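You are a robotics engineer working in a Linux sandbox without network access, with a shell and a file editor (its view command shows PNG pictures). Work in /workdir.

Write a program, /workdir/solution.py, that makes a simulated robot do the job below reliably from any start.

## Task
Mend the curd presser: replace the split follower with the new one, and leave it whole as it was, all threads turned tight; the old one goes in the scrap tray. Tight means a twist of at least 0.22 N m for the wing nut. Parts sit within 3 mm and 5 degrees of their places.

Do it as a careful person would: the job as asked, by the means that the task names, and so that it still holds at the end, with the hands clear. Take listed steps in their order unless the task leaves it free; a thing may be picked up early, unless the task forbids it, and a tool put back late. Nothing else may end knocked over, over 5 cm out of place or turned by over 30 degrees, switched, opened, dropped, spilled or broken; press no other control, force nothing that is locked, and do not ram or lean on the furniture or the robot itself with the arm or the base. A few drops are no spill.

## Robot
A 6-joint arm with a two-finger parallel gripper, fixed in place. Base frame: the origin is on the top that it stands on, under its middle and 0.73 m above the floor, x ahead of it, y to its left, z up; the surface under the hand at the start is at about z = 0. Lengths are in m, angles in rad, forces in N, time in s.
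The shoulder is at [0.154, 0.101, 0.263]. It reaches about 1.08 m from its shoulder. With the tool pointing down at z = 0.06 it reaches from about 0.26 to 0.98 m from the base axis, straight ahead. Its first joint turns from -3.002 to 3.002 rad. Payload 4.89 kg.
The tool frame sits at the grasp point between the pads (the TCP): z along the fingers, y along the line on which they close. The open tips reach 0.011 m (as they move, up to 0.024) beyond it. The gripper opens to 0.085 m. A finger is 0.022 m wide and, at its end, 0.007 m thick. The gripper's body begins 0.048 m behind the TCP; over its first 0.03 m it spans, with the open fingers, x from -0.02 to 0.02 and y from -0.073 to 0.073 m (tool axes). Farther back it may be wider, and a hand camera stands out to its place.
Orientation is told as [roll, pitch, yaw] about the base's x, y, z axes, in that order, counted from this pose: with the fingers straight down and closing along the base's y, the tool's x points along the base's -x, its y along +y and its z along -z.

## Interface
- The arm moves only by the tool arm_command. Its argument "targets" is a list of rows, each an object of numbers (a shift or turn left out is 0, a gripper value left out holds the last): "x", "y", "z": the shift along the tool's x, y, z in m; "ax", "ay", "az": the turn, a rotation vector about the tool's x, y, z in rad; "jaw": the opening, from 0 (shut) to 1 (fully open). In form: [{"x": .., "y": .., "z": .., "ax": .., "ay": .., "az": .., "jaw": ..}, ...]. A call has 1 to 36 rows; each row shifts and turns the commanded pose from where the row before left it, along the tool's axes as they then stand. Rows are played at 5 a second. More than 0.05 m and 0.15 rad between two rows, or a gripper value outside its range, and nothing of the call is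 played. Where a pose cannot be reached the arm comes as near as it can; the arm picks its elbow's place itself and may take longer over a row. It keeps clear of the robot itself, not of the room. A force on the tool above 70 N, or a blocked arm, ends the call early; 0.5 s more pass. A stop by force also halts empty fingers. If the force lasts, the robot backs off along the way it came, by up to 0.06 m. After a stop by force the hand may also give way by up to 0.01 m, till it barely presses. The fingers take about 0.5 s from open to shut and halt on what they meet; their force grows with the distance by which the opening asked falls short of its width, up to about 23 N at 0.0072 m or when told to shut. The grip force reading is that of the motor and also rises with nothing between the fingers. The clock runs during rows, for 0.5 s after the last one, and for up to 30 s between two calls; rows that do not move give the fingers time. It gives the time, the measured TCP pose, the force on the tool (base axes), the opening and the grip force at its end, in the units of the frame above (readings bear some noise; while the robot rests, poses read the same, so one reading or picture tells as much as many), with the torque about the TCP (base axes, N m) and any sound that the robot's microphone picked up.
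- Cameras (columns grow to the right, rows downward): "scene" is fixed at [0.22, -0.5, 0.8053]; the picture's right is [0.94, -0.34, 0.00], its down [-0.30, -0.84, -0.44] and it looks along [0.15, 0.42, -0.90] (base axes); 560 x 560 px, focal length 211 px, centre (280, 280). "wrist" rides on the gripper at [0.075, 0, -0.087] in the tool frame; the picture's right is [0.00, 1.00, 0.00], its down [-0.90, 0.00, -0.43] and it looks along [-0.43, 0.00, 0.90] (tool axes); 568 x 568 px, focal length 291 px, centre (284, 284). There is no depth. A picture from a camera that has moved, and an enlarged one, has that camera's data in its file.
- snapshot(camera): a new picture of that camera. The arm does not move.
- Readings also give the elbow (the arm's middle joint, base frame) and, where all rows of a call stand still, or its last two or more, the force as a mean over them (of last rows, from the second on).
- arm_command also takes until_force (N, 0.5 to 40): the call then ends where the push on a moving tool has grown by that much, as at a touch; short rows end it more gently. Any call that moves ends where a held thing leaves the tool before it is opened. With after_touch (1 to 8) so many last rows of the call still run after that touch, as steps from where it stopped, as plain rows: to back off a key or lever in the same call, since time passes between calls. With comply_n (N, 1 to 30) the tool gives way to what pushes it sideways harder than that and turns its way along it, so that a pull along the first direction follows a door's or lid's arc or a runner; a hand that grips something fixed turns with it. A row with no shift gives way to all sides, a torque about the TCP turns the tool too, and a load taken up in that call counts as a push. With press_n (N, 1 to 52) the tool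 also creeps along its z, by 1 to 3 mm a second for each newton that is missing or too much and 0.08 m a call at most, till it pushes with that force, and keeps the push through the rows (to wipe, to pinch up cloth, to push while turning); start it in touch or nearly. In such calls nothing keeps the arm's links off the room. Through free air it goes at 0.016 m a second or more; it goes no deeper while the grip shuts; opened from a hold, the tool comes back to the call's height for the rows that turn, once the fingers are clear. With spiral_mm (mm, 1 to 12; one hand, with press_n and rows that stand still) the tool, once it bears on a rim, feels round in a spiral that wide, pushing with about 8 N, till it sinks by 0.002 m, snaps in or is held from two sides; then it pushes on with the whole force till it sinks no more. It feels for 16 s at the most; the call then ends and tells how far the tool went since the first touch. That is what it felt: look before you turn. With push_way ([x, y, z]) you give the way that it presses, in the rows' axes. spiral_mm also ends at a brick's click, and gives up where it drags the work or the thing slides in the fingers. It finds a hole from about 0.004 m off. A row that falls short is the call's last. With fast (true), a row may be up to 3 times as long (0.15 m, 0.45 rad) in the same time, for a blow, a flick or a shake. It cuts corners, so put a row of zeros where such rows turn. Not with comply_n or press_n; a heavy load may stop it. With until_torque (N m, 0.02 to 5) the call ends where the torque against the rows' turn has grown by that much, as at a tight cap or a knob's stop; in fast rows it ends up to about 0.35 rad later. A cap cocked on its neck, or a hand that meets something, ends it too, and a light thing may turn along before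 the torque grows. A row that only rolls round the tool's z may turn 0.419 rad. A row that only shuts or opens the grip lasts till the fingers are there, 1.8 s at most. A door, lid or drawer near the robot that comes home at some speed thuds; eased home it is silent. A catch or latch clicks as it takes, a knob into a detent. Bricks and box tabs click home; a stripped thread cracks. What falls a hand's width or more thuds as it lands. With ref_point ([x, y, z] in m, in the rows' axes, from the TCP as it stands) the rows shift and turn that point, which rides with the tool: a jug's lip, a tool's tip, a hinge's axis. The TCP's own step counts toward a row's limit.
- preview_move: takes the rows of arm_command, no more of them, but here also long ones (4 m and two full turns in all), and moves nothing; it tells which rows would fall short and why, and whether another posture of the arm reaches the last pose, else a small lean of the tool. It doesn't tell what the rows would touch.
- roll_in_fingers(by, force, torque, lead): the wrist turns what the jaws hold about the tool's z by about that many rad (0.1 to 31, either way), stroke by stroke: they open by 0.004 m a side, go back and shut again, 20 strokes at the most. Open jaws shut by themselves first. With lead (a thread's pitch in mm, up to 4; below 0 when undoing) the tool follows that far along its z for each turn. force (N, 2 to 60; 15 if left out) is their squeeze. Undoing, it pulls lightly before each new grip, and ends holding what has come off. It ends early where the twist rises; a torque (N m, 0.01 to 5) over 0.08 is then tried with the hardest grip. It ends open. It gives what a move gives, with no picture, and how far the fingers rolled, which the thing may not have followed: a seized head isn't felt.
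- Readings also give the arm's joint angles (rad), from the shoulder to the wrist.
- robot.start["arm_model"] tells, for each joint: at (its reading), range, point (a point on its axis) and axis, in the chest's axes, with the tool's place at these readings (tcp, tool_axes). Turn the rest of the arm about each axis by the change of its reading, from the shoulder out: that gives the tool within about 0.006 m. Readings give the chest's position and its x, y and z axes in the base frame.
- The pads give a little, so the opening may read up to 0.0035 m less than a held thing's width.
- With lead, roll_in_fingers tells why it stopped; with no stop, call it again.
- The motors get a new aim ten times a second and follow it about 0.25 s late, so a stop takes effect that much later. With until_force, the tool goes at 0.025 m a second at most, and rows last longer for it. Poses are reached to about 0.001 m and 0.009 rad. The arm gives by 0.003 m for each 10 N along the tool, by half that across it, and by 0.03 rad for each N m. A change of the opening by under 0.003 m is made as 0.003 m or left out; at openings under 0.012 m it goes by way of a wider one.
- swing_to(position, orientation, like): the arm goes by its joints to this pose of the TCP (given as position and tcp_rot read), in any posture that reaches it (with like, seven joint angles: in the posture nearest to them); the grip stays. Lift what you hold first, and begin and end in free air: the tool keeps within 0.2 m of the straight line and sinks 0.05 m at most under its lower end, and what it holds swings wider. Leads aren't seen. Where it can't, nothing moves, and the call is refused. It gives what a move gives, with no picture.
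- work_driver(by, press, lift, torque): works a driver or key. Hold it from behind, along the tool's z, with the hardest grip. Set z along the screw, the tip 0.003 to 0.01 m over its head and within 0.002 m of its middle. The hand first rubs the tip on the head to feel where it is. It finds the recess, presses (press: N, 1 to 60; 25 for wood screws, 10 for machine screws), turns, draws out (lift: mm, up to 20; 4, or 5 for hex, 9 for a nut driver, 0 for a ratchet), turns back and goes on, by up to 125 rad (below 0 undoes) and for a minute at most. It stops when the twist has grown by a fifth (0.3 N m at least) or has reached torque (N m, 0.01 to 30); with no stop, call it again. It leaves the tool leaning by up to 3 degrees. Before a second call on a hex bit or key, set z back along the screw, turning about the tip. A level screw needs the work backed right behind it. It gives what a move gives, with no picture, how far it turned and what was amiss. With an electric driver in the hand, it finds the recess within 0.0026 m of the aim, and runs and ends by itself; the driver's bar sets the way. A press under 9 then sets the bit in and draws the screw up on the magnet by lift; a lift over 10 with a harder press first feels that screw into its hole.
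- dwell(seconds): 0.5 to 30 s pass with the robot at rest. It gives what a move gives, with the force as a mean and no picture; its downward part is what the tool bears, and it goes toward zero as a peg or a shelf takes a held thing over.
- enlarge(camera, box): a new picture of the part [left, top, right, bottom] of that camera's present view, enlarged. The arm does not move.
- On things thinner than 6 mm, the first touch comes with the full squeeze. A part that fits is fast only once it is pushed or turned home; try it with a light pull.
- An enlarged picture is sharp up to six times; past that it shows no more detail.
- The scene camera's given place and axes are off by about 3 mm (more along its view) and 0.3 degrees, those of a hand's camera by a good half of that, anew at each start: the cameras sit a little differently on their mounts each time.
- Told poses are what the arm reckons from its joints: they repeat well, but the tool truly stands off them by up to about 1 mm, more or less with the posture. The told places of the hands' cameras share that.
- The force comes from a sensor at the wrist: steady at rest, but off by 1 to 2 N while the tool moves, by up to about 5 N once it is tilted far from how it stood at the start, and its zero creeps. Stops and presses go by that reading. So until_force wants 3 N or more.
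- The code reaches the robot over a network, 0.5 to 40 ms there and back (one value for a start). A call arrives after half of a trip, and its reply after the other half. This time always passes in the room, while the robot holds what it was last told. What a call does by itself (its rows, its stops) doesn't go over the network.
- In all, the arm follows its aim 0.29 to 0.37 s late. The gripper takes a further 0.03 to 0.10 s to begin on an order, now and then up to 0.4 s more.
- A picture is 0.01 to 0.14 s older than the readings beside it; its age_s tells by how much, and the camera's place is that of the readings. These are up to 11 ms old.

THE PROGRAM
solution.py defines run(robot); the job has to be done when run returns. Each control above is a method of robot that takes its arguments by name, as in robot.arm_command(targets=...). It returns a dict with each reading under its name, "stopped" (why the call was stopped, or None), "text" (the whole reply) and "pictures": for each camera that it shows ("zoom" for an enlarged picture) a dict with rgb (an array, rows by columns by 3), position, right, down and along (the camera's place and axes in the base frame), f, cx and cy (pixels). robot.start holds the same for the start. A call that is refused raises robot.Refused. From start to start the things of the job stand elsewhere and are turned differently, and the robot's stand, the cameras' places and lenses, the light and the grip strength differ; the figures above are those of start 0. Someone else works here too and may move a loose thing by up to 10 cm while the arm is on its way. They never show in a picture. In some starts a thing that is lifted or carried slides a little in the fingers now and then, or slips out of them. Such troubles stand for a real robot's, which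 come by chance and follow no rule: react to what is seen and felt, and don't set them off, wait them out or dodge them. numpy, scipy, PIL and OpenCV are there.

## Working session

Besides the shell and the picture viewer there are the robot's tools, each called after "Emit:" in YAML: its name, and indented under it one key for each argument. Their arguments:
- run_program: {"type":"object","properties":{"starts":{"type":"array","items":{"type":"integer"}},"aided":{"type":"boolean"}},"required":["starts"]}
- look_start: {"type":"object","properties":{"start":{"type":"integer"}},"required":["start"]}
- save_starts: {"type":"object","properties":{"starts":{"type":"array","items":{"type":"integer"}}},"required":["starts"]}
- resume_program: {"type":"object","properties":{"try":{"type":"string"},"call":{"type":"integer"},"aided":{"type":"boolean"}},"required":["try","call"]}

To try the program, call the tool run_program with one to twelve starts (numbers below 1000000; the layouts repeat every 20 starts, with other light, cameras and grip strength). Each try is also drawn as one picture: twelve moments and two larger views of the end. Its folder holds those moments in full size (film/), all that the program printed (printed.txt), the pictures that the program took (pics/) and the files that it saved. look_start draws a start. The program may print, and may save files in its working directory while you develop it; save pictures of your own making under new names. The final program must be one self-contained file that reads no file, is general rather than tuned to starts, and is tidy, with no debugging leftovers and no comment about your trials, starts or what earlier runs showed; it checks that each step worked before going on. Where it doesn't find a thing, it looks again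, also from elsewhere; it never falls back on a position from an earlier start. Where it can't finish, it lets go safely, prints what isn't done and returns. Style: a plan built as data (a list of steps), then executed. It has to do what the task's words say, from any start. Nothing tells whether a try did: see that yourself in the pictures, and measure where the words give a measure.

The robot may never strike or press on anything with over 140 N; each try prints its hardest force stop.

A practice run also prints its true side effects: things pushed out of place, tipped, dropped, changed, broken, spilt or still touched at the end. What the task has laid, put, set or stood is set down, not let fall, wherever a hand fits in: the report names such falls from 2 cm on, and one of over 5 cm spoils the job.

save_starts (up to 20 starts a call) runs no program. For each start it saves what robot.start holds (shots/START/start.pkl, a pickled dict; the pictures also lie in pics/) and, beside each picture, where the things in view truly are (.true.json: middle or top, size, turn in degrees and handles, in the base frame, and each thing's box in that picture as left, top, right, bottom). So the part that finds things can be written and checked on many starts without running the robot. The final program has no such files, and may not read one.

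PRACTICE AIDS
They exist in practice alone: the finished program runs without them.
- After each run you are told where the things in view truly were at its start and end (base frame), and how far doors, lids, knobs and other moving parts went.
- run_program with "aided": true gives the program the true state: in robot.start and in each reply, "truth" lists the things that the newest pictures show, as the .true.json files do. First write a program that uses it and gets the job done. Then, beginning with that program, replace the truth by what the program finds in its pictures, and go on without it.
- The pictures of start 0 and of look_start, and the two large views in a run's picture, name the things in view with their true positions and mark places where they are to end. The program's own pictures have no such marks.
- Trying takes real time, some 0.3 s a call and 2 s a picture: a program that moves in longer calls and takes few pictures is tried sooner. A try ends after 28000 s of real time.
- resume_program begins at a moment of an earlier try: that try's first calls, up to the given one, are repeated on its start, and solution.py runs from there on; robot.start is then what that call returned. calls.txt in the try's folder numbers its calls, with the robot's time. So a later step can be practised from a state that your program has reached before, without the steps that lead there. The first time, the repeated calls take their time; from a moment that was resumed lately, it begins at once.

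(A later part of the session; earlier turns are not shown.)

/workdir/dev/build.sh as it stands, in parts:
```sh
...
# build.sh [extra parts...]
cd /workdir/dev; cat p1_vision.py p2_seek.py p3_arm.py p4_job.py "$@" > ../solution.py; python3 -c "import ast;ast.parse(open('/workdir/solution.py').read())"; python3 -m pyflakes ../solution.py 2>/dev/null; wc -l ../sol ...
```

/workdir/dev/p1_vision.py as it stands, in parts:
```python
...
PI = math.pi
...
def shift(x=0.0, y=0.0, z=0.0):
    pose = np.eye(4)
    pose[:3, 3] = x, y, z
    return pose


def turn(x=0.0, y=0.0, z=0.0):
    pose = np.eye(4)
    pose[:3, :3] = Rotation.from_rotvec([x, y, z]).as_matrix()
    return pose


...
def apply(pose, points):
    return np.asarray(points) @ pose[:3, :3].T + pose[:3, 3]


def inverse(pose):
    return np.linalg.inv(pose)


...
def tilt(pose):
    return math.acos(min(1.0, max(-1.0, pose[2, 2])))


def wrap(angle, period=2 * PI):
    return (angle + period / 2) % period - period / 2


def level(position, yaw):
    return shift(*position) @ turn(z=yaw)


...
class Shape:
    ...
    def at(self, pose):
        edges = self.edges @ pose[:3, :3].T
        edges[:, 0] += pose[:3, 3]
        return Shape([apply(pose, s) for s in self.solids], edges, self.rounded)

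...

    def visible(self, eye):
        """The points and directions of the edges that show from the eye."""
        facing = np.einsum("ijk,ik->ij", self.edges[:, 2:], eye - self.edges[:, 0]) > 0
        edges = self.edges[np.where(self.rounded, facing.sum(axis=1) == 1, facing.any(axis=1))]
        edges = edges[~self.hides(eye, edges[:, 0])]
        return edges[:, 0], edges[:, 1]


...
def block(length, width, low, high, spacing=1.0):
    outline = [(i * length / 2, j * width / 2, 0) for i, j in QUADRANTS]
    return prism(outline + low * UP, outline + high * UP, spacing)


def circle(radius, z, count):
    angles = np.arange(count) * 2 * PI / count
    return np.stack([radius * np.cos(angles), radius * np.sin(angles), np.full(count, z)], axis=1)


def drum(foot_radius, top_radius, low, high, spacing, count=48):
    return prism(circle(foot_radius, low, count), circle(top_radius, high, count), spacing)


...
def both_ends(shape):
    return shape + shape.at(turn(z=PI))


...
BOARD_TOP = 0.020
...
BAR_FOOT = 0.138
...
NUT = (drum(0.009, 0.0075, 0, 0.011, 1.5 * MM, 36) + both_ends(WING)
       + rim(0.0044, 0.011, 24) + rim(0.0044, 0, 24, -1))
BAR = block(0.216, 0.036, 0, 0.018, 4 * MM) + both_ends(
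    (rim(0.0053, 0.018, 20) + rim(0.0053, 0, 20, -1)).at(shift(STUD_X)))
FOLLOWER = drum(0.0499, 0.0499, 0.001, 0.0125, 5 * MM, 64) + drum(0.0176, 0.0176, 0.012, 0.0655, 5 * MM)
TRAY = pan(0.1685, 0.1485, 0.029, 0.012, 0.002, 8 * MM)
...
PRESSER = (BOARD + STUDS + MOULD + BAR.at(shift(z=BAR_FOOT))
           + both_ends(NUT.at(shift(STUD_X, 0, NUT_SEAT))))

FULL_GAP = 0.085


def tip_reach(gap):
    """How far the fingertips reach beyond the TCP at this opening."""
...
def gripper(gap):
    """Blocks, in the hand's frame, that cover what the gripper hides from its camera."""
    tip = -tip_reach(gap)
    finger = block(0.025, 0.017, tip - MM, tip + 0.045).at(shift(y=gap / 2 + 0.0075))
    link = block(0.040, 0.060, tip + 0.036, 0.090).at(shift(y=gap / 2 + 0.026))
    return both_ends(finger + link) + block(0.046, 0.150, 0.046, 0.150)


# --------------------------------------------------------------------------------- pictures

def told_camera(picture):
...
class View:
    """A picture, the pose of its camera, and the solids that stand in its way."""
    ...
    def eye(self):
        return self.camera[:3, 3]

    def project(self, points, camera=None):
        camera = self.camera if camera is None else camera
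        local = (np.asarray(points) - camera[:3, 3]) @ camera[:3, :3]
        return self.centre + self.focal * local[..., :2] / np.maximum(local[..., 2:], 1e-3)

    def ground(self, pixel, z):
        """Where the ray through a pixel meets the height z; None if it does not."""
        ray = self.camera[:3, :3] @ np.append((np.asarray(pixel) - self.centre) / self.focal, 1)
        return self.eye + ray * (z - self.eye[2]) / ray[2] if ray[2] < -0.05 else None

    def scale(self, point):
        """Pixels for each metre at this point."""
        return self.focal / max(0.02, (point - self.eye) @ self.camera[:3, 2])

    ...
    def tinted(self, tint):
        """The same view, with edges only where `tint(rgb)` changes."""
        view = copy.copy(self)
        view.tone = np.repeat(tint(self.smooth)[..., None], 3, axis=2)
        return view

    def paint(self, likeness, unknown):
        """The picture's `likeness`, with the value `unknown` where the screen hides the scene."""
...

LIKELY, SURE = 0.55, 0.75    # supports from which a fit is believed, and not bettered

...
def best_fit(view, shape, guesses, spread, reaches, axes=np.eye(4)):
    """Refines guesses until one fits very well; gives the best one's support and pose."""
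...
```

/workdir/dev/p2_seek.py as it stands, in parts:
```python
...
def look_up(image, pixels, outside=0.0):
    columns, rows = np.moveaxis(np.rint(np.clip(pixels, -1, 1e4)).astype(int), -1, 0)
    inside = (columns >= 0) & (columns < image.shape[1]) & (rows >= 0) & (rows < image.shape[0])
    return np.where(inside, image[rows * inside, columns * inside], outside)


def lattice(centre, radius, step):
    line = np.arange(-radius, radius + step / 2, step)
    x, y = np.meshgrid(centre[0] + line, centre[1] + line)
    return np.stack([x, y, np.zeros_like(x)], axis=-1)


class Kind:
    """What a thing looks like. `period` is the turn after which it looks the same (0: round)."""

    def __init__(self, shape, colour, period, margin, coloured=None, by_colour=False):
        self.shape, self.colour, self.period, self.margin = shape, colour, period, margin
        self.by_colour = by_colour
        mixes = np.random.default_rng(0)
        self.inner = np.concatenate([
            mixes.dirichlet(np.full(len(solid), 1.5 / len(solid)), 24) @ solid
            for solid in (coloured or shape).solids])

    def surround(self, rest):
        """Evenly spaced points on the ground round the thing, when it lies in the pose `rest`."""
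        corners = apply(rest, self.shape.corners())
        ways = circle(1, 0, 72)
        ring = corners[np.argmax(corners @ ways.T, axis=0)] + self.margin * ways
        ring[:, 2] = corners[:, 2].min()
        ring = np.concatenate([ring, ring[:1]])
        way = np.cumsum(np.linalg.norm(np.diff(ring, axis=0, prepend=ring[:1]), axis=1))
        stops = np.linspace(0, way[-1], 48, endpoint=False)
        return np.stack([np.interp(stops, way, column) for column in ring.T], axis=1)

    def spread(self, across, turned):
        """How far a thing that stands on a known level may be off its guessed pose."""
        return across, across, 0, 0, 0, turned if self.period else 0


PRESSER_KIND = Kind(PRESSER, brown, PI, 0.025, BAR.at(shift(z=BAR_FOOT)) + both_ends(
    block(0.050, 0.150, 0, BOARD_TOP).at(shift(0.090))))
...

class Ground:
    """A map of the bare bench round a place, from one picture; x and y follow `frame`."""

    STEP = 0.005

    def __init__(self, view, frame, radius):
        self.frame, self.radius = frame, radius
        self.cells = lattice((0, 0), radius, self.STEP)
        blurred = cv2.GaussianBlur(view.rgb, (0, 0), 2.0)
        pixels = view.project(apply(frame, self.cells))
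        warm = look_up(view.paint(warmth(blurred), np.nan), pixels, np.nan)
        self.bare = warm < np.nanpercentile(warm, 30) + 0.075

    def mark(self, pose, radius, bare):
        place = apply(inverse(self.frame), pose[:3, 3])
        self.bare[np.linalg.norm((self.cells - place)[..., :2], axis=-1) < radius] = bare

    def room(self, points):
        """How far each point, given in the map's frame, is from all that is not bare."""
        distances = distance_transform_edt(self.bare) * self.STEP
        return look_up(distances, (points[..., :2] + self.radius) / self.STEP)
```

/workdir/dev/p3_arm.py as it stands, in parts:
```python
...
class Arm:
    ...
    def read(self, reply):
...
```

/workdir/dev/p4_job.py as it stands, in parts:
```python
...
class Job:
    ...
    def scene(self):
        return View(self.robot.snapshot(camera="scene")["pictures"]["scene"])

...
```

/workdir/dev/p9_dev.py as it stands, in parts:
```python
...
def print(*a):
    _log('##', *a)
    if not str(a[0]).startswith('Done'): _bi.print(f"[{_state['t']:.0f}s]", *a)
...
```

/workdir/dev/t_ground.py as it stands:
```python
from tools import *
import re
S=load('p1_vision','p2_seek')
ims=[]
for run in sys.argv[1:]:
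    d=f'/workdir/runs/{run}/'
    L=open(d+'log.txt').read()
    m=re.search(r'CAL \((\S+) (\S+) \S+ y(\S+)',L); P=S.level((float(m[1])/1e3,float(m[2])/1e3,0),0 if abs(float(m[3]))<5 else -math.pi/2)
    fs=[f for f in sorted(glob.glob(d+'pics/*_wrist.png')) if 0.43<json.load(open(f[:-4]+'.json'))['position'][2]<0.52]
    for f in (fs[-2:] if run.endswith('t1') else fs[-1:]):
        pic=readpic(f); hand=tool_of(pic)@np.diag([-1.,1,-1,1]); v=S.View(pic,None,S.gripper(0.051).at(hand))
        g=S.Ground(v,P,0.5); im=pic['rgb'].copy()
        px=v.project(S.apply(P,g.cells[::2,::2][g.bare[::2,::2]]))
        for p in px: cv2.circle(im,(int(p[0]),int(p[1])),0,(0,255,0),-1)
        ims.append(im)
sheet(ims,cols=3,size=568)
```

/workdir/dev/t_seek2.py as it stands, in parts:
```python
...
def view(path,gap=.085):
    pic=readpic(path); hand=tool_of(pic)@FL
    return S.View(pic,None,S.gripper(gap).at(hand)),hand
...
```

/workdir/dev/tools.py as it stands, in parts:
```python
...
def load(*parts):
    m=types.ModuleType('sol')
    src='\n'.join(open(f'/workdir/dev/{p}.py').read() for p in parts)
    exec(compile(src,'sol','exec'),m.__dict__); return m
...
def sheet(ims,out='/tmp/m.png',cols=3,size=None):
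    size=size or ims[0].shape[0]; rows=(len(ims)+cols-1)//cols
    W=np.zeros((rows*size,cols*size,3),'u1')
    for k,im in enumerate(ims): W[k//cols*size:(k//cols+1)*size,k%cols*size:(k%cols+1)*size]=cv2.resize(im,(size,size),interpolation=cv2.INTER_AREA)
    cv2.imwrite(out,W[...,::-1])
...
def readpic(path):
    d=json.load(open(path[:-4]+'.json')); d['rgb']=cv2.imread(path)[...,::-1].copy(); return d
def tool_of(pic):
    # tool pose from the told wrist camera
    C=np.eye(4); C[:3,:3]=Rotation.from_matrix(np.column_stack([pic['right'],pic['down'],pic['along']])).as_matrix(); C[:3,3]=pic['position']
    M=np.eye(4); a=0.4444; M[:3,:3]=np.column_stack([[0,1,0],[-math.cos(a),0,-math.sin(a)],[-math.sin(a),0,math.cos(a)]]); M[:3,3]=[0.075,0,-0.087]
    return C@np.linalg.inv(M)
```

View /tmp/m.png

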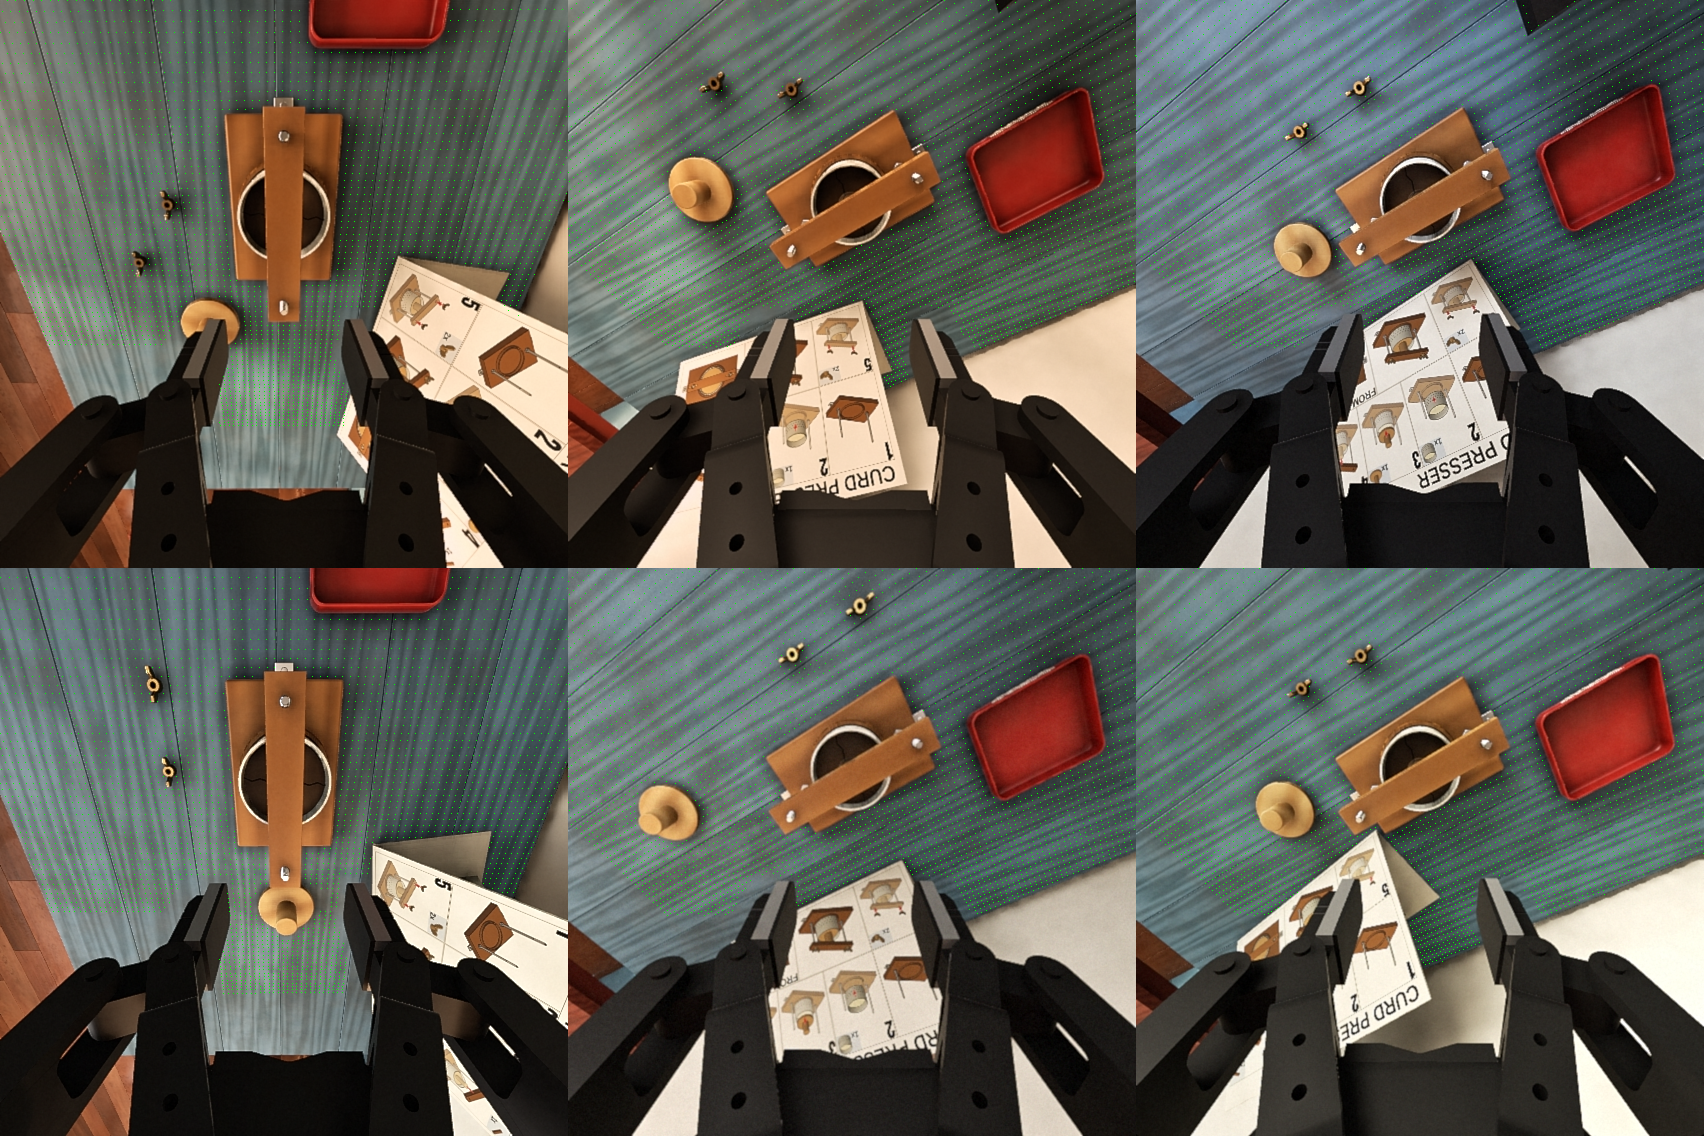

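```bash
cd /workdir; for s in 6 9 17; do echo "== $s"; awk '/Done: screw the near nut down/{f=1} /Done: tighten the far/{f=0} f' runs/014_start$s/log.txt | grep -E "FIT|roll n[0-9]+\{|wring n|##" | sed -E 's/.*FIT[0-9]+ nut \S+ \S+ of[0-9]+ \(\S+ \S+ (\S+) (\S+).*/[z\1 \2]/; s/.*roll n.* j7 (\S+) .*Tz(\S+) g(\S+).*/R(\1 \2)/; s/.*wring n.* j7 (\S+) .*Tz(\S+) g(\S+).*/\1:\2/' | tr '\n' ' '; echo; done; grep "FIT41" -B8 -A6 runs/014_start6/log.txt | grep FIT | cut -c1-160
```

```text
== 6
## Done: screw the near nut down. [z157.0 y85.9] R(1.57 0.04) R(-1.36 0.03) [z156.6 y86.2] R(1.56 0.06) R(-1.36 0.05) [z155.8 y86.2] R(-0.77 -0.07) [z155.5 y73.3] -1.04:0.07 -0.95:0.1 -0.84:0.1 -0.74:0.06 -0.64:-0.01 -0.55:0.08 -0.44:0.11 -0.35:0.12 -0.24:0.14 -0.15:0.13 -0.04:0.15 0.05:0.17 0.10:0.23 0.15:0.22 0.20:0.27 0.25:0.36 0.30:0.29 0.35:0.32 0.40:0.39 0.45:0.4 [z154.9 y13.2] R(0.00 -0.14) [z155.3 y13.5] 0.01:0.05 0.11:0.03 0.21:-0.04 0.30:0.08 0.40:0.24 0.45:0.3 0.49:0.4 0.55:0.45 0.59:0.49 0.64:0.52 0.69:0.57 ##   it took 0.33 N m ## Done: tighten the near nut. [z156.6 y21.6] R(0.21 -0.28) [z156.3 y13.3] -0.03:0.09 0.07:0.02 0.17:-0.02 0.27:0.12 0.36:0.26 0.41:0.24 0.46:0.28 0.51:0.31 0.56:0.43 0.61:0.35 0.66:0.36 0.71:0.35 0.76:0.44 0.81:0.41 0.85:0.45 0.91:0.45 0.96:0.45 1.00:0.51 1.05:0.49 1.10:0.54 1.15:0.51 1.20:0.58 ##   it took 0.38 N m 
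== 9
## Done: screw the near nut down. [z156.5 y-174.3] R(1.56 0.06) R(-1.56 0.04) [z156.1 y5.2] R(1.56 0.06) R(-1.56 0.05) [z155.5 y5.5] R(0.45 -0.14) [z154.6 y-86.5] 0.15:0.09 0.25:0.08 0.35:0.04 0.45:0.03 0.55:0.11 0.64:0.17 0.75:0.2 0.80:0.2 0.84:0.25 0.89:0.22 0.94:0.24 0.99:0.26 1.04:0.24 1.09:0.28 1.14:0.27 1.19:0.3 1.24:0.34 1.28:0.36 1.33:0.34 1.39:0.39 1.43:0.41 1.48:0.54 1.53:0.49 1.58:0.53 ##   it took 0.35 N m ## Done: tighten the near nut. [z156.9 y-149.5] R(-1.49 -0.24) [z156.5 y18.7] -1.71:0.11 -1.61:0.03 -1.51:0.01 -1.42:0.12 -1.32:0.19 -1.27:0.19 -1.22:0.21 -1.17:0.22 -1.12:0.22 -1.07:0.26 -1.02:0.25 -0.97:0.26 -0.93:0.26 -0.88:0.36 -0.82:0.28 -0.78:0.36 -0.72:0.34 -0.68:0.31 -0.62:0.37 -0.58:0.36 -0.53:0.3 -0.48:0.43 -0.43:0.47 -0.38:0.44 ##   it took 0.32 N m 
== 17
## Done: screw the near nut down. [z156.7 y-131.1] R(1.58 0.04) R(0.73 0.05) [z155.9 y-131.4] R(1.58 0.06) R(0.74 0.04) [z155.4 y-132.0] R(1.57 0.03) R(-0.32 -0.06) [z155.1 y-56.1] -0.50:0.09 -0.40:0.11 -0.29:0.13 -0.20:0.14 -0.10:0.08 0.01:0.03 0.10:0.07 0.20:0.14 0.30:0.16 0.40:0.21 0.45:0.2 0.50:0.19 0.55:0.21 0.60:0.24 0.65:0.24 0.70:0.25 0.74:0.29 0.79:0.31 0.84:0.33 0.89:0.39 0.99:0.4 [z154.3 y-115.9] R(0.48 -0.19) [z154.7 y-114.9] 0.54:0.12 0.64:0.04 0.74:-0.02 0.84:0.13 0.93:0.32 0.98:0.33 1.03:0.36 1.08:0.5 1.12:0.54 1.18:0.54 1.22:0.55 ##   it took 0.35 N m ## Done: tighten the near nut. [z156.7 y-172.6] R(-1.64 -0.18) [z156.5 y8.4] -1.62:0.14 -1.52:0.07 -1.41:0.01 -1.32:0.13 -1.22:0.2 -1.17:0.17 -1.12:0.24 -1.07:0.19 -1.02:0.22 -0.97:0.22 -0.92:0.2 -0.87:0.2 -0.82:0.25 -0.77:0.23 -0.72:0.28 -0.67:0.27 -0.62:0.24 -0.57:0.27 -0.52:0.28 -0.48:0.27 -0.43:0.31 -0.38:0.31 -0.33:0.39 -0.28:0.44 -0.22:0.43 -0.18:0.48 ##   it took 0.37 N m 
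   FIT40 nut find.sight.best_fit s0.79 of1 (569.9 30.2 0.0 y-0.2 p0.0 r0.0)  TRUE [570, 30] z0 y-180.0 t0
   FIT41 nut approach.view_at.best_fit s0.00 of1 (569.9 30.3 0.0 y-0.1 p0.0 r0.0)  TRUE [552, -25] z0 y175.0 t0
   FIT42 nut find.sight.best_fit none of 0
   FIT43 nut find.sight.best_fit s0.74 of6 (552.3 -25.2 0.0 y174.2 p0.0 r0.0)  TRUE [552, -25] z0 y175.0 t0
```

```bash
cd /workdir; for s in 6 17; do echo "== $s"; awk '/Done: tighten the near nut/{f=1} /Done: tighten the far/{f=0} f' runs/014_start$s/log.txt | grep -E "wring(.pause)? n" | sed -E 's/.*(wring|pause) n.* j7 (\S+) F\[(.*)\] Tz(\S+) g(\S+).*/\1 \2:\4 g\5;/; s/wring //' | tr '\n' ' '; echo; done; for s in 1 3 6 9 17; do grep -E "unscrew.spin.roll|spin.roll" runs/014_start$s/log.txt | head -1 | cut -c1-150; done; grep -h "Tz" runs/012_start2/log.txt | sed -n 20,75p | sed -E 's/.* j7 (\S+) F\[(.*)\] Tz(\S+) g(\S+).*/\1:\3 g\4;/' | tr '\n' ' '
```

```text
== 6
-0.03:0.09 g17.9; 0.07:0.02 g17.7; 0.17:-0.02 g17.3; 0.27:0.12 g16.3; 0.36:0.26 g17.3; 0.41:0.24 g17.3; 0.46:0.28 g17.3; 0.51:0.31 g17.3; 0.56:0.43 g17.3; pause 0.57:0.2 g17.3; 0.61:0.35 g17.3; pause 0.61:0.24 g17.3; 0.66:0.36 g17.3; pause 0.66:0.22 g17.3; 0.71:0.35 g17.7; pause 0.71:0.19 g17.3; 0.76:0.44 g17.7; pause 0.76:0.24 g17.3; 0.81:0.41 g17.7; pause 0.81:0.26 g17.7; 0.85:0.45 g17.7; pause 0.86:0.26 g17.7; 0.91:0.45 g17.7; pause 0.91:0.27 g17.7; 0.96:0.45 g17.7; pause 0.96:0.27 g17.7; 1.00:0.51 g17.7; pause 1.01:0.3 g17.7; 1.05:0.49 g17.7; pause 1.06:0.3 g17.7; 1.10:0.54 g17.7; pause 1.11:0.32 g17.7; 1.15:0.51 g17.7; pause 1.16:0.32 g17.7; 1.20:0.58 g17.7; pause 1.21:0.39 g17.7; 
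== 17
-1.62:0.14 g17.9; -1.52:0.07 g17.6; -1.41:0.01 g17.3; -1.32:0.13 g16.6; -1.22:0.2 g16.6; -1.17:0.17 g16.6; -1.12:0.24 g17.3; -1.07:0.19 g17.3; -1.02:0.22 g17.3; -0.97:0.22 g17.3; -0.92:0.2 g17.3; -0.87:0.2 g17.3; -0.82:0.25 g17.3; -0.77:0.23 g17.3; -0.72:0.28 g17.3; -0.67:0.27 g17.3; -0.62:0.24 g17.3; -0.57:0.27 g17.3; -0.52:0.28 g17.3; -0.48:0.27 g17.3; -0.43:0.31 g17.3; -0.38:0.31 g17.3; -0.33:0.39 g17.3; pause -0.32:0.2 g17.3; -0.28:0.44 g17.3; pause -0.27:0.28 g17.3; -0.22:0.43 g17.3; pause -0.22:0.22 g17.3; -0.18:0.48 g17.3; pause -0.17:0.37 g17.3; 
31 t40.9 unscrew.spin.roll n4 p 248.8 -384.9 182.6 r -3 0 0 j7 -1.43 F[-3.7, -2.8, 0.3] Tz-0.03 g16.9  
30 t39.1 unscrew.spin.roll n4 p 249.7 -334.8 182.7 r 2 -2 0 j7 -1.41 F[1.0, -0.5, 0.2] Tz-0.03 g16.8  
30 t39.7 unscrew.spin.roll n4 p 484.5 200.0 182.3 r 2 -4 1567 j7 -1.42 F[0.3, 0.2, 0.6] Tz-0.03 g17.3  
30 t39.0 unscrew.spin.roll n4 p 250.1 -435.2 182.2 r 2 0 -3 j7 -1.44 F[-0.4, -0.2, -0.1] Tz-0.01 g17.2  
31 t40.8 unscrew.spin.roll n4 p 199.2 -485.1 182.0 r 0 -2 3 j7 -1.56 F[-0.9, -1.0, 0.4] Tz-0.02 g16.6  
-1.58:-0.04 g16.8; -1.57:-0.02 g50.8; 1.57:0.01 g50.8; 1.57:-0.03 g16.8; -1.57:-0.02 g16.8; -1.57:0.02 g50.8; 1.57:0.0 g50.8; 1.58:-0.02 g16.8; -1.57:-0.05 g16.8; -1.57:-0.02 g50.8; 1.58:-0.02 g50.8; 1.58:-0.01 g16.8; -1.57:-0.04 g16.8; -1.57:-0.04 g50.8; 1.57:-0.02 g50.8; 1.57:-0.02 g16.8; -1.57:-0.04 g16.8; -1.57:0.01 g50.8; 1.57:-0.02 g50.8; 1.57:-0.01 g16.8; -1.57:-0.04 g16.8; -1.57:0.02 g50.8; 1.57:-0.01 g50.8; 1.57:-0.02 g16.8; 0.01:-0.05 g16.8; 0.01:-0.02 g50.8; 0.01:-0.01 g50.8; 0.01:-0.03 g50.8; 0.01:-0.04 g50.8; 0.01:-0.02 g50.8; 0.01:-0.01 g50.8; 0.01:0.02 g50.8; 0.01:0.01 g50.8; 0.01:0.02 g50.8; 0.01:0.01 g50.8; 0.01:0.01 g50.8; 0.01:0.03 g50.8; 0.01:0.0 g50.8; 0.01:0.01 g50.8; 0.01:0.01 g50.8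; 0.01:0.01 g50.8; 0.01:0.0 g18.0; 0.09:0.11 g18.0; 0.17:0.05 g17.6; 0.25:-0.01 g17.6; 0.33:-0.09 g17.2; 0.41:0.15 g16.4; 0.48:0.36 g17.2; 0.50:0.02 g50.8; 0.49:0.02 g50.8; 0.02:0.0 g50.8; 0.02:-0.01 g50.8; 0.02:0.0 g18.0; -1.57:-0.04 g16.8; -1.57:0.0 g50.8; 1.57:0.0 g50.8; 
```

```bash
cd /workdir; python3 - <<'EOF'
import cv2,glob,json,numpy as np,sys
sys.path.insert(0,'dev')
from tools import *
S=load('p1_vision','p2_seek')
ims=[]
for s in range(20):
    f=glob.glob(f'shots/{s}/pics/*scene.png')[0]; v=S.View(readpic(f)); w=readpic(glob.glob(f'shots/{s}/pics/*wrist.png')[0])
    hand=tool_of(w)@np.diag([-1.,1,-1,1]); c=S.apply(hand,[-0.03,0,0.09]); p=v.project(c)
    if (p>70).all() and (p<490).all():
        r=int(0.13*v.scale(c)); k=400/(2*r); x0,y0=int(p[0])-r,int(p[1])-r
        if x0<0 or y0<0 or x0+2*r>560 or y0+2*r>560: continue
        im=cv2.resize((255*(v.rgb[y0:y0+2*r,x0:x0+2*r]/255)**0.6).astype('u1'),(400,400),interpolation=cv2.INTER_CUBIC)
        B=S.block(0.05,0.05,0.075,0.125,0.005).at(hand@S.shift(-0.08))
        for q in v.project(B.edges[:,0]): cv2.circle(im,(int((q[0]+.5-x0)*k),int((q[1]+.5-y0)*k)),1,(0,255,0),-1)
        ims.append(im)
print(len(ims)); sheet(ims[:8],cols=4)
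EOF
```

```text
20
```

View /tmp/m.png

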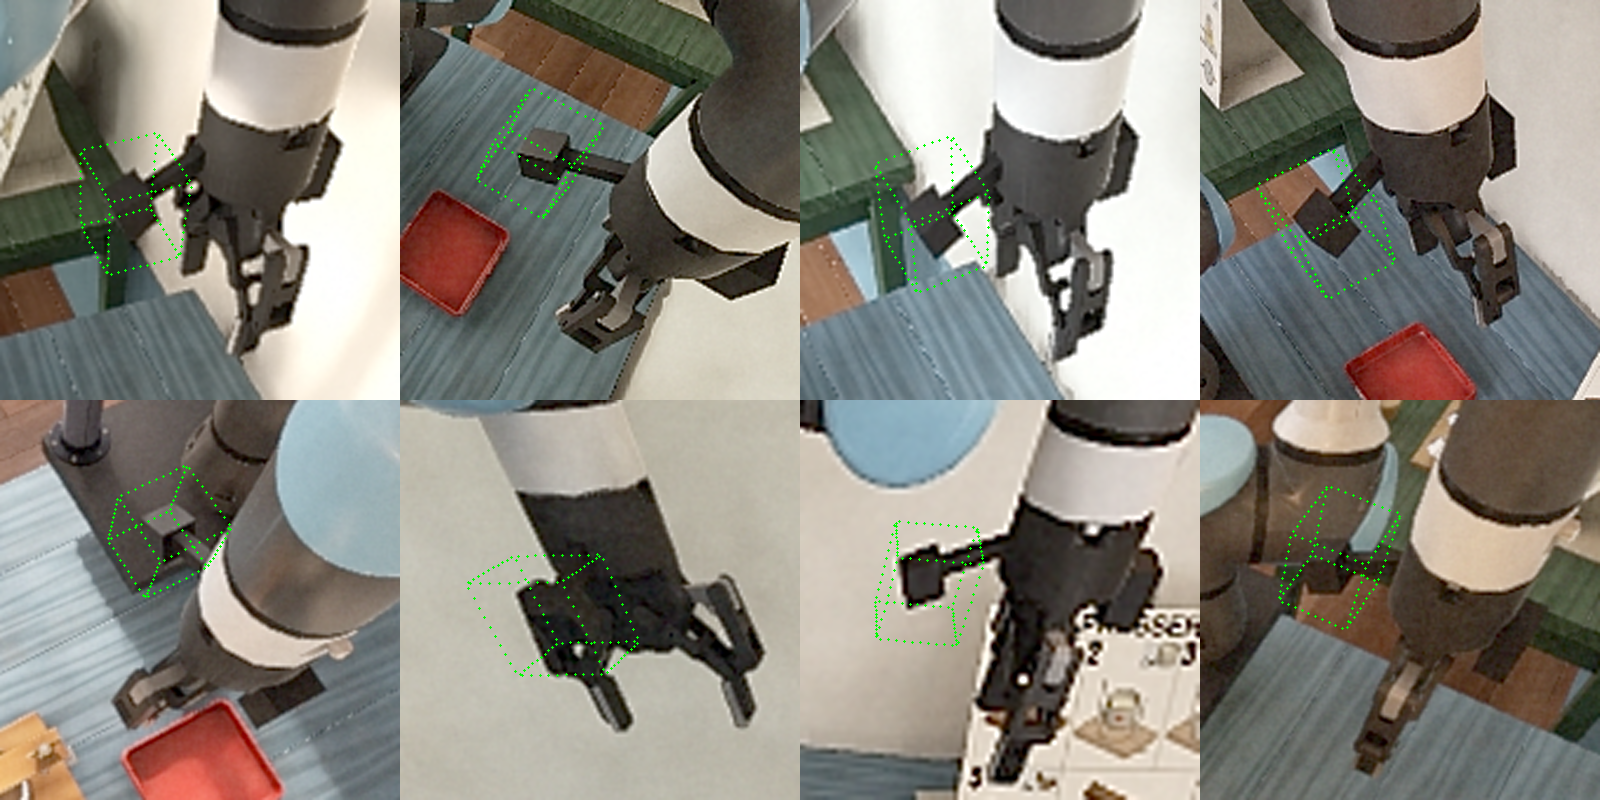

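```bash
cd /workdir; python3 - <<'EOF'
import cv2,glob,json,numpy as np,sys
sys.path.insert(0,'dev')
from tools import *
S=load('p1_vision','p2_seek')
c=[]
for s in range(20):
    f=glob.glob(f'shots/{s}/pics/*scene.png')[0]; v=S.View(readpic(f)); w=readpic(glob.glob(f'shots/{s}/pics/*wrist.png')[0])
    hand=tool_of(w)@np.diag([-1.,1,-1,1]); e=S.apply(S.inverse(hand),v.eye)-[0,0,.1]
    c.append((abs(e[1])/np.linalg.norm(e),s,v,hand))
c.sort(key=lambda t:-t[0]); ims=[]
for q,s,v,hand in c[:3]:
    X,Z=np.meshgrid(np.linspace(-.11,.11,550),np.linspace(.19,-.03,550))
    px=v.project(S.apply(hand,np.stack([X,0*X,Z],-1)))
    im=(255*(cv2.remap(v.rgb,px[...,0].astype('f4'),px[...,1].astype('f4'),cv2.INTER_CUBIC).clip(0,255)/255)**.6).astype('u1')
    for k in range(25,550,50): im[:,k]=im[:,k]//2+[0,100,0]; im[k]=im[k]//2+[0,100,0]; cv2.putText(im,str(round((k-275)*.4)),(k,545),0,.35,(255,0,0)); cv2.putText(im,str(round(190-k*.4)),(0,k),0,.35,(255,0,0))
    ims.append(im); print(s,q)
sheet(ims,cols=3)
EOF
```

```text
6 0.881457276109333
7 0.7677553479005641
14 0.7585811468651131
```

View /tmp/m.png

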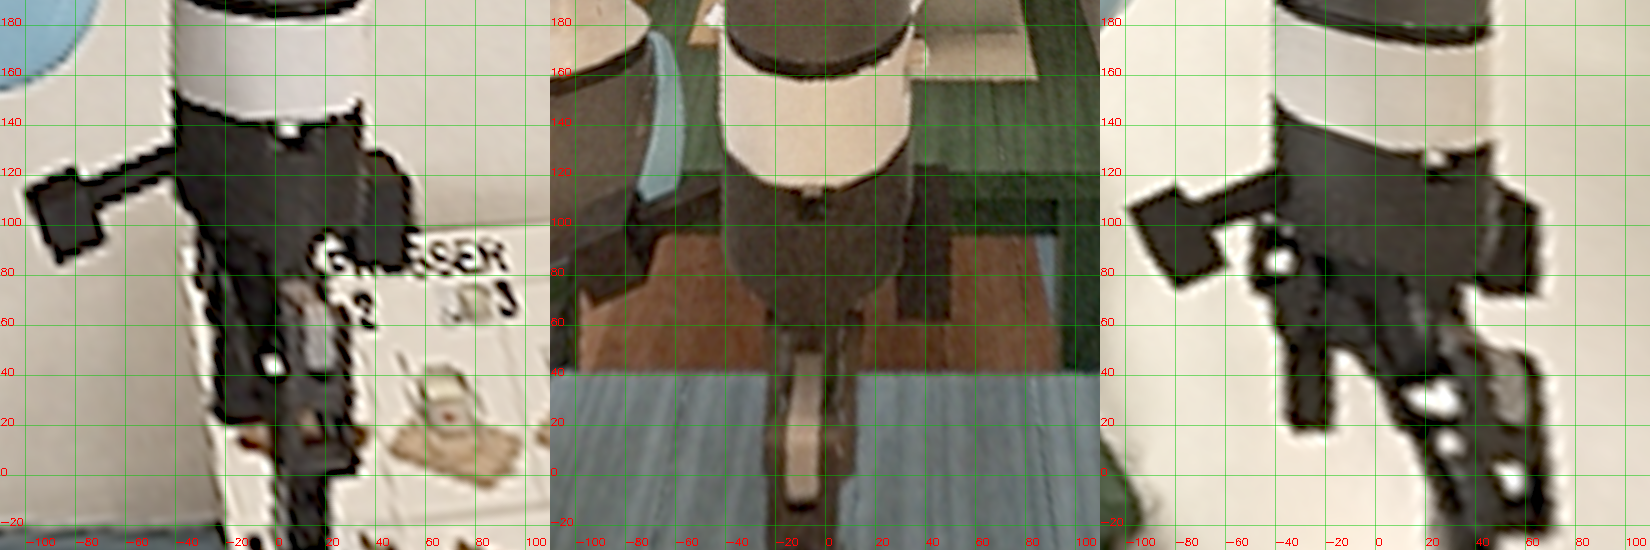

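```bash
cd /workdir/dev; python3 - <<'EOF'
p=open('p1_vision.py').read()
p=p.replace('''    def visible(self, eye):''','''    def meets(self, points, margin):
        """Whether any of the points lies within about `margin` of a solid."""
        return any(((points @ planes[:, :3].T + planes[:, 3]).max(axis=1) < margin).any()
                   for planes in self.planes)

    def visible(self, eye):''')
p=p.replace('''    return both_ends(finger + link) + block(0.046, 0.150, 0.046, 0.150)
''','''    return both_ends(finger + link) + block(0.046, 0.150, 0.046, 0.150)


WRIST = block(0.155, 0.040, 0.083, 0.130).at(shift(-0.022)) + drum(0.042, 0.042, 0.078, 0.240, 1.0, 12)
''')
p=p.replace('''FULL_GAP = 0.085


def tip_reach''','''FINGER_HALF = 0.011      # half a finger's width


def tip_reach''')
p=p.replace("LIKELY, SURE = 0.55, 0.75 ","LIKELY, SURE = 0.50, 0.75 ")
p=p.replace('''def wrap(angle''','''def upright(pose):
    return tilt(pose) < 0.3


def wrap(angle''')
open('p1_vision.py','w').write(p)

p=open('p2_seek.py').read()
a=p.index("class Kind:"); b=p.index("    def surround")
p=p[:a]+'''class Kind:
    """What a thing looks like.

    `period` is the turn after which it looks the same (0: round), `margin` the band of ground
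    that should show round it, and `toppled` holds the tips and rolls at which it can lie.
    """

    def __init__(self, shape, colour, period, margin, toppled=(), coloured=None, by_colour=False):
        self.shape, self.colour, self.period, self.margin = shape, colour, period, margin
        self.by_colour = by_colour
        self.rests = [np.eye(4)] + [self.lying(*angles) for angles in toppled]
        mixes = np.random.default_rng(0)
        self.inner = np.concatenate([
            mixes.dirichlet(np.full(len(solid), 1.5 / len(solid)), 24) @ solid
            for solid in (coloured or shape).solids])

    def lying(self, tip, roll):
        pose = turn(y=math.radians(roll)) @ turn(x=math.radians(tip))
        corners = apply(pose, self.shape.corners())
        return shift(*-corners.mean(axis=0)[:2], -corners[:, 2].min()) @ pose

'''+p[b:]
a=p.index("PRESSER_KIND = "); b=p.index("class Ground:")
p=p[:a]+'''PRESSER_KIND = Kind(PRESSER, brown, PI, 0.025, coloured=BAR.at(shift(z=BAR_FOOT)) + both_ends(
    block(0.050, 0.150, 0, BOARD_TOP).at(shift(0.090))))
TRAY_KIND = Kind(TRAY, red, PI, 0.012, by_colour=True, coloured=both_ends(
    block(0.004, 0.130, 0.02, 0.028).at(shift(0.080))
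    + block(0.150, 0.004, 0.02, 0.028).at(shift(y=0.070))))
FOLLOWER_KIND = Kind(FOLLOWER, brown, 0, 0.012, toppled=[(121, 0)])
BAR_KIND = Kind(BAR, brown, PI, 0.012)
NUT_KIND = Kind(NUT, brown, PI, 0.007, toppled=[(125, 0), (92, 19), (92, -19)])


def seek(view, kind, places, rest=np.eye(4), count=5):
    """The likeliest poses of a thing among `places`, by its colour and that of the ground."""
    likeness = view.paint(kind.colour(view.smooth), 0.5)
    inner, outer = apply(rest, kind.inner), kind.surround(rest)

    def share(points):
        return look_up(likeness, view.project(places[:, None] + points), 0.5).mean(axis=1)

    near = cv2.dilate(likeness, np.ones((7, 7), np.uint8))
    places = places[look_up(near, view.project(places + [0, 0, np.median(inner[:, 2])])) > 0.6]
    places = places[share(outer[::4]) < 0.7]
    period = kind.period if upright(rest) else 2 * PI
    yaws = np.arange(0, period, PI / 18) if period else [0.0]
    scores = np.array([share(apply(turn(z=yaw), inner)) * (1 - share(apply(turn(z=yaw), outer)))
                       for yaw in yaws])
    found = []
    while len(found) < count and scores.size and scores.max() > 0.45:
        row, column = np.unravel_index(scores.argmax(), scores.shape)
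        found.append(level(places[column], yaws[row]) @ rest)
        alike = np.abs(wrap(np.subtract(yaws, yaws[row]))) < PI / 2 if period > PI else slice(None)
        scores[alike] *= np.linalg.norm(places - places[column], axis=1) > 3 * kind.margin
    return found


def sight(view, kind, places, taken=()):
    """The pose of a thing among `places`, but not at a `taken` pose; None if none is seen."""
    guesses = (pose for rest in kind.rests for pose in seek(view, kind, places, rest)
               if all(np.linalg.norm((pose - other)[:3, 3]) > 0.018 for other in taken))
    grade, pose = best_fit(view.tinted(kind.colour) if kind.by_colour else view, kind.shape, guesses,
                           kind.spread(kind.margin, 0.2), kind.margin * np.array([0.6, 0.4, 0.2, 0.1]))
    return pose if grade > LIKELY else None


'''+p[b:]
p=p.replace('''    def spread(self, across, turned):''','''    def places(self, centre, radius):
        """Points on the bench round `centre`, close enough together to find the thing."""
        return lattice(centre, radius, self.margin / 3).reshape(-1, 3)

    def spread(self, across, turned):''')
p=p.replace('''        return across, across, 0, 0, 0, turned if self.period else 0
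''','''        return across, across, 0, 0, 0, turned
''')
p=p.replace('''        self.bare = warm < np.nanpercentile(warm, 30) + 0.075
''','''        light = look_up(blurred.sum(axis=-1), pixels)
        warm -= np.nanpercentile(warm, 30)
        light /= np.median(light[np.abs(warm) < 0.03])
        self.bare = (warm < np.where(light > 1.9, 0.075, 0.14)) & (light > 0.3)
''')
open('p2_seek.py','w').write(p)
EOF
python3 t_ground.py 014_start1 014_start3 014_start6 014_start9 014_start17
```

```text
(no output)
```

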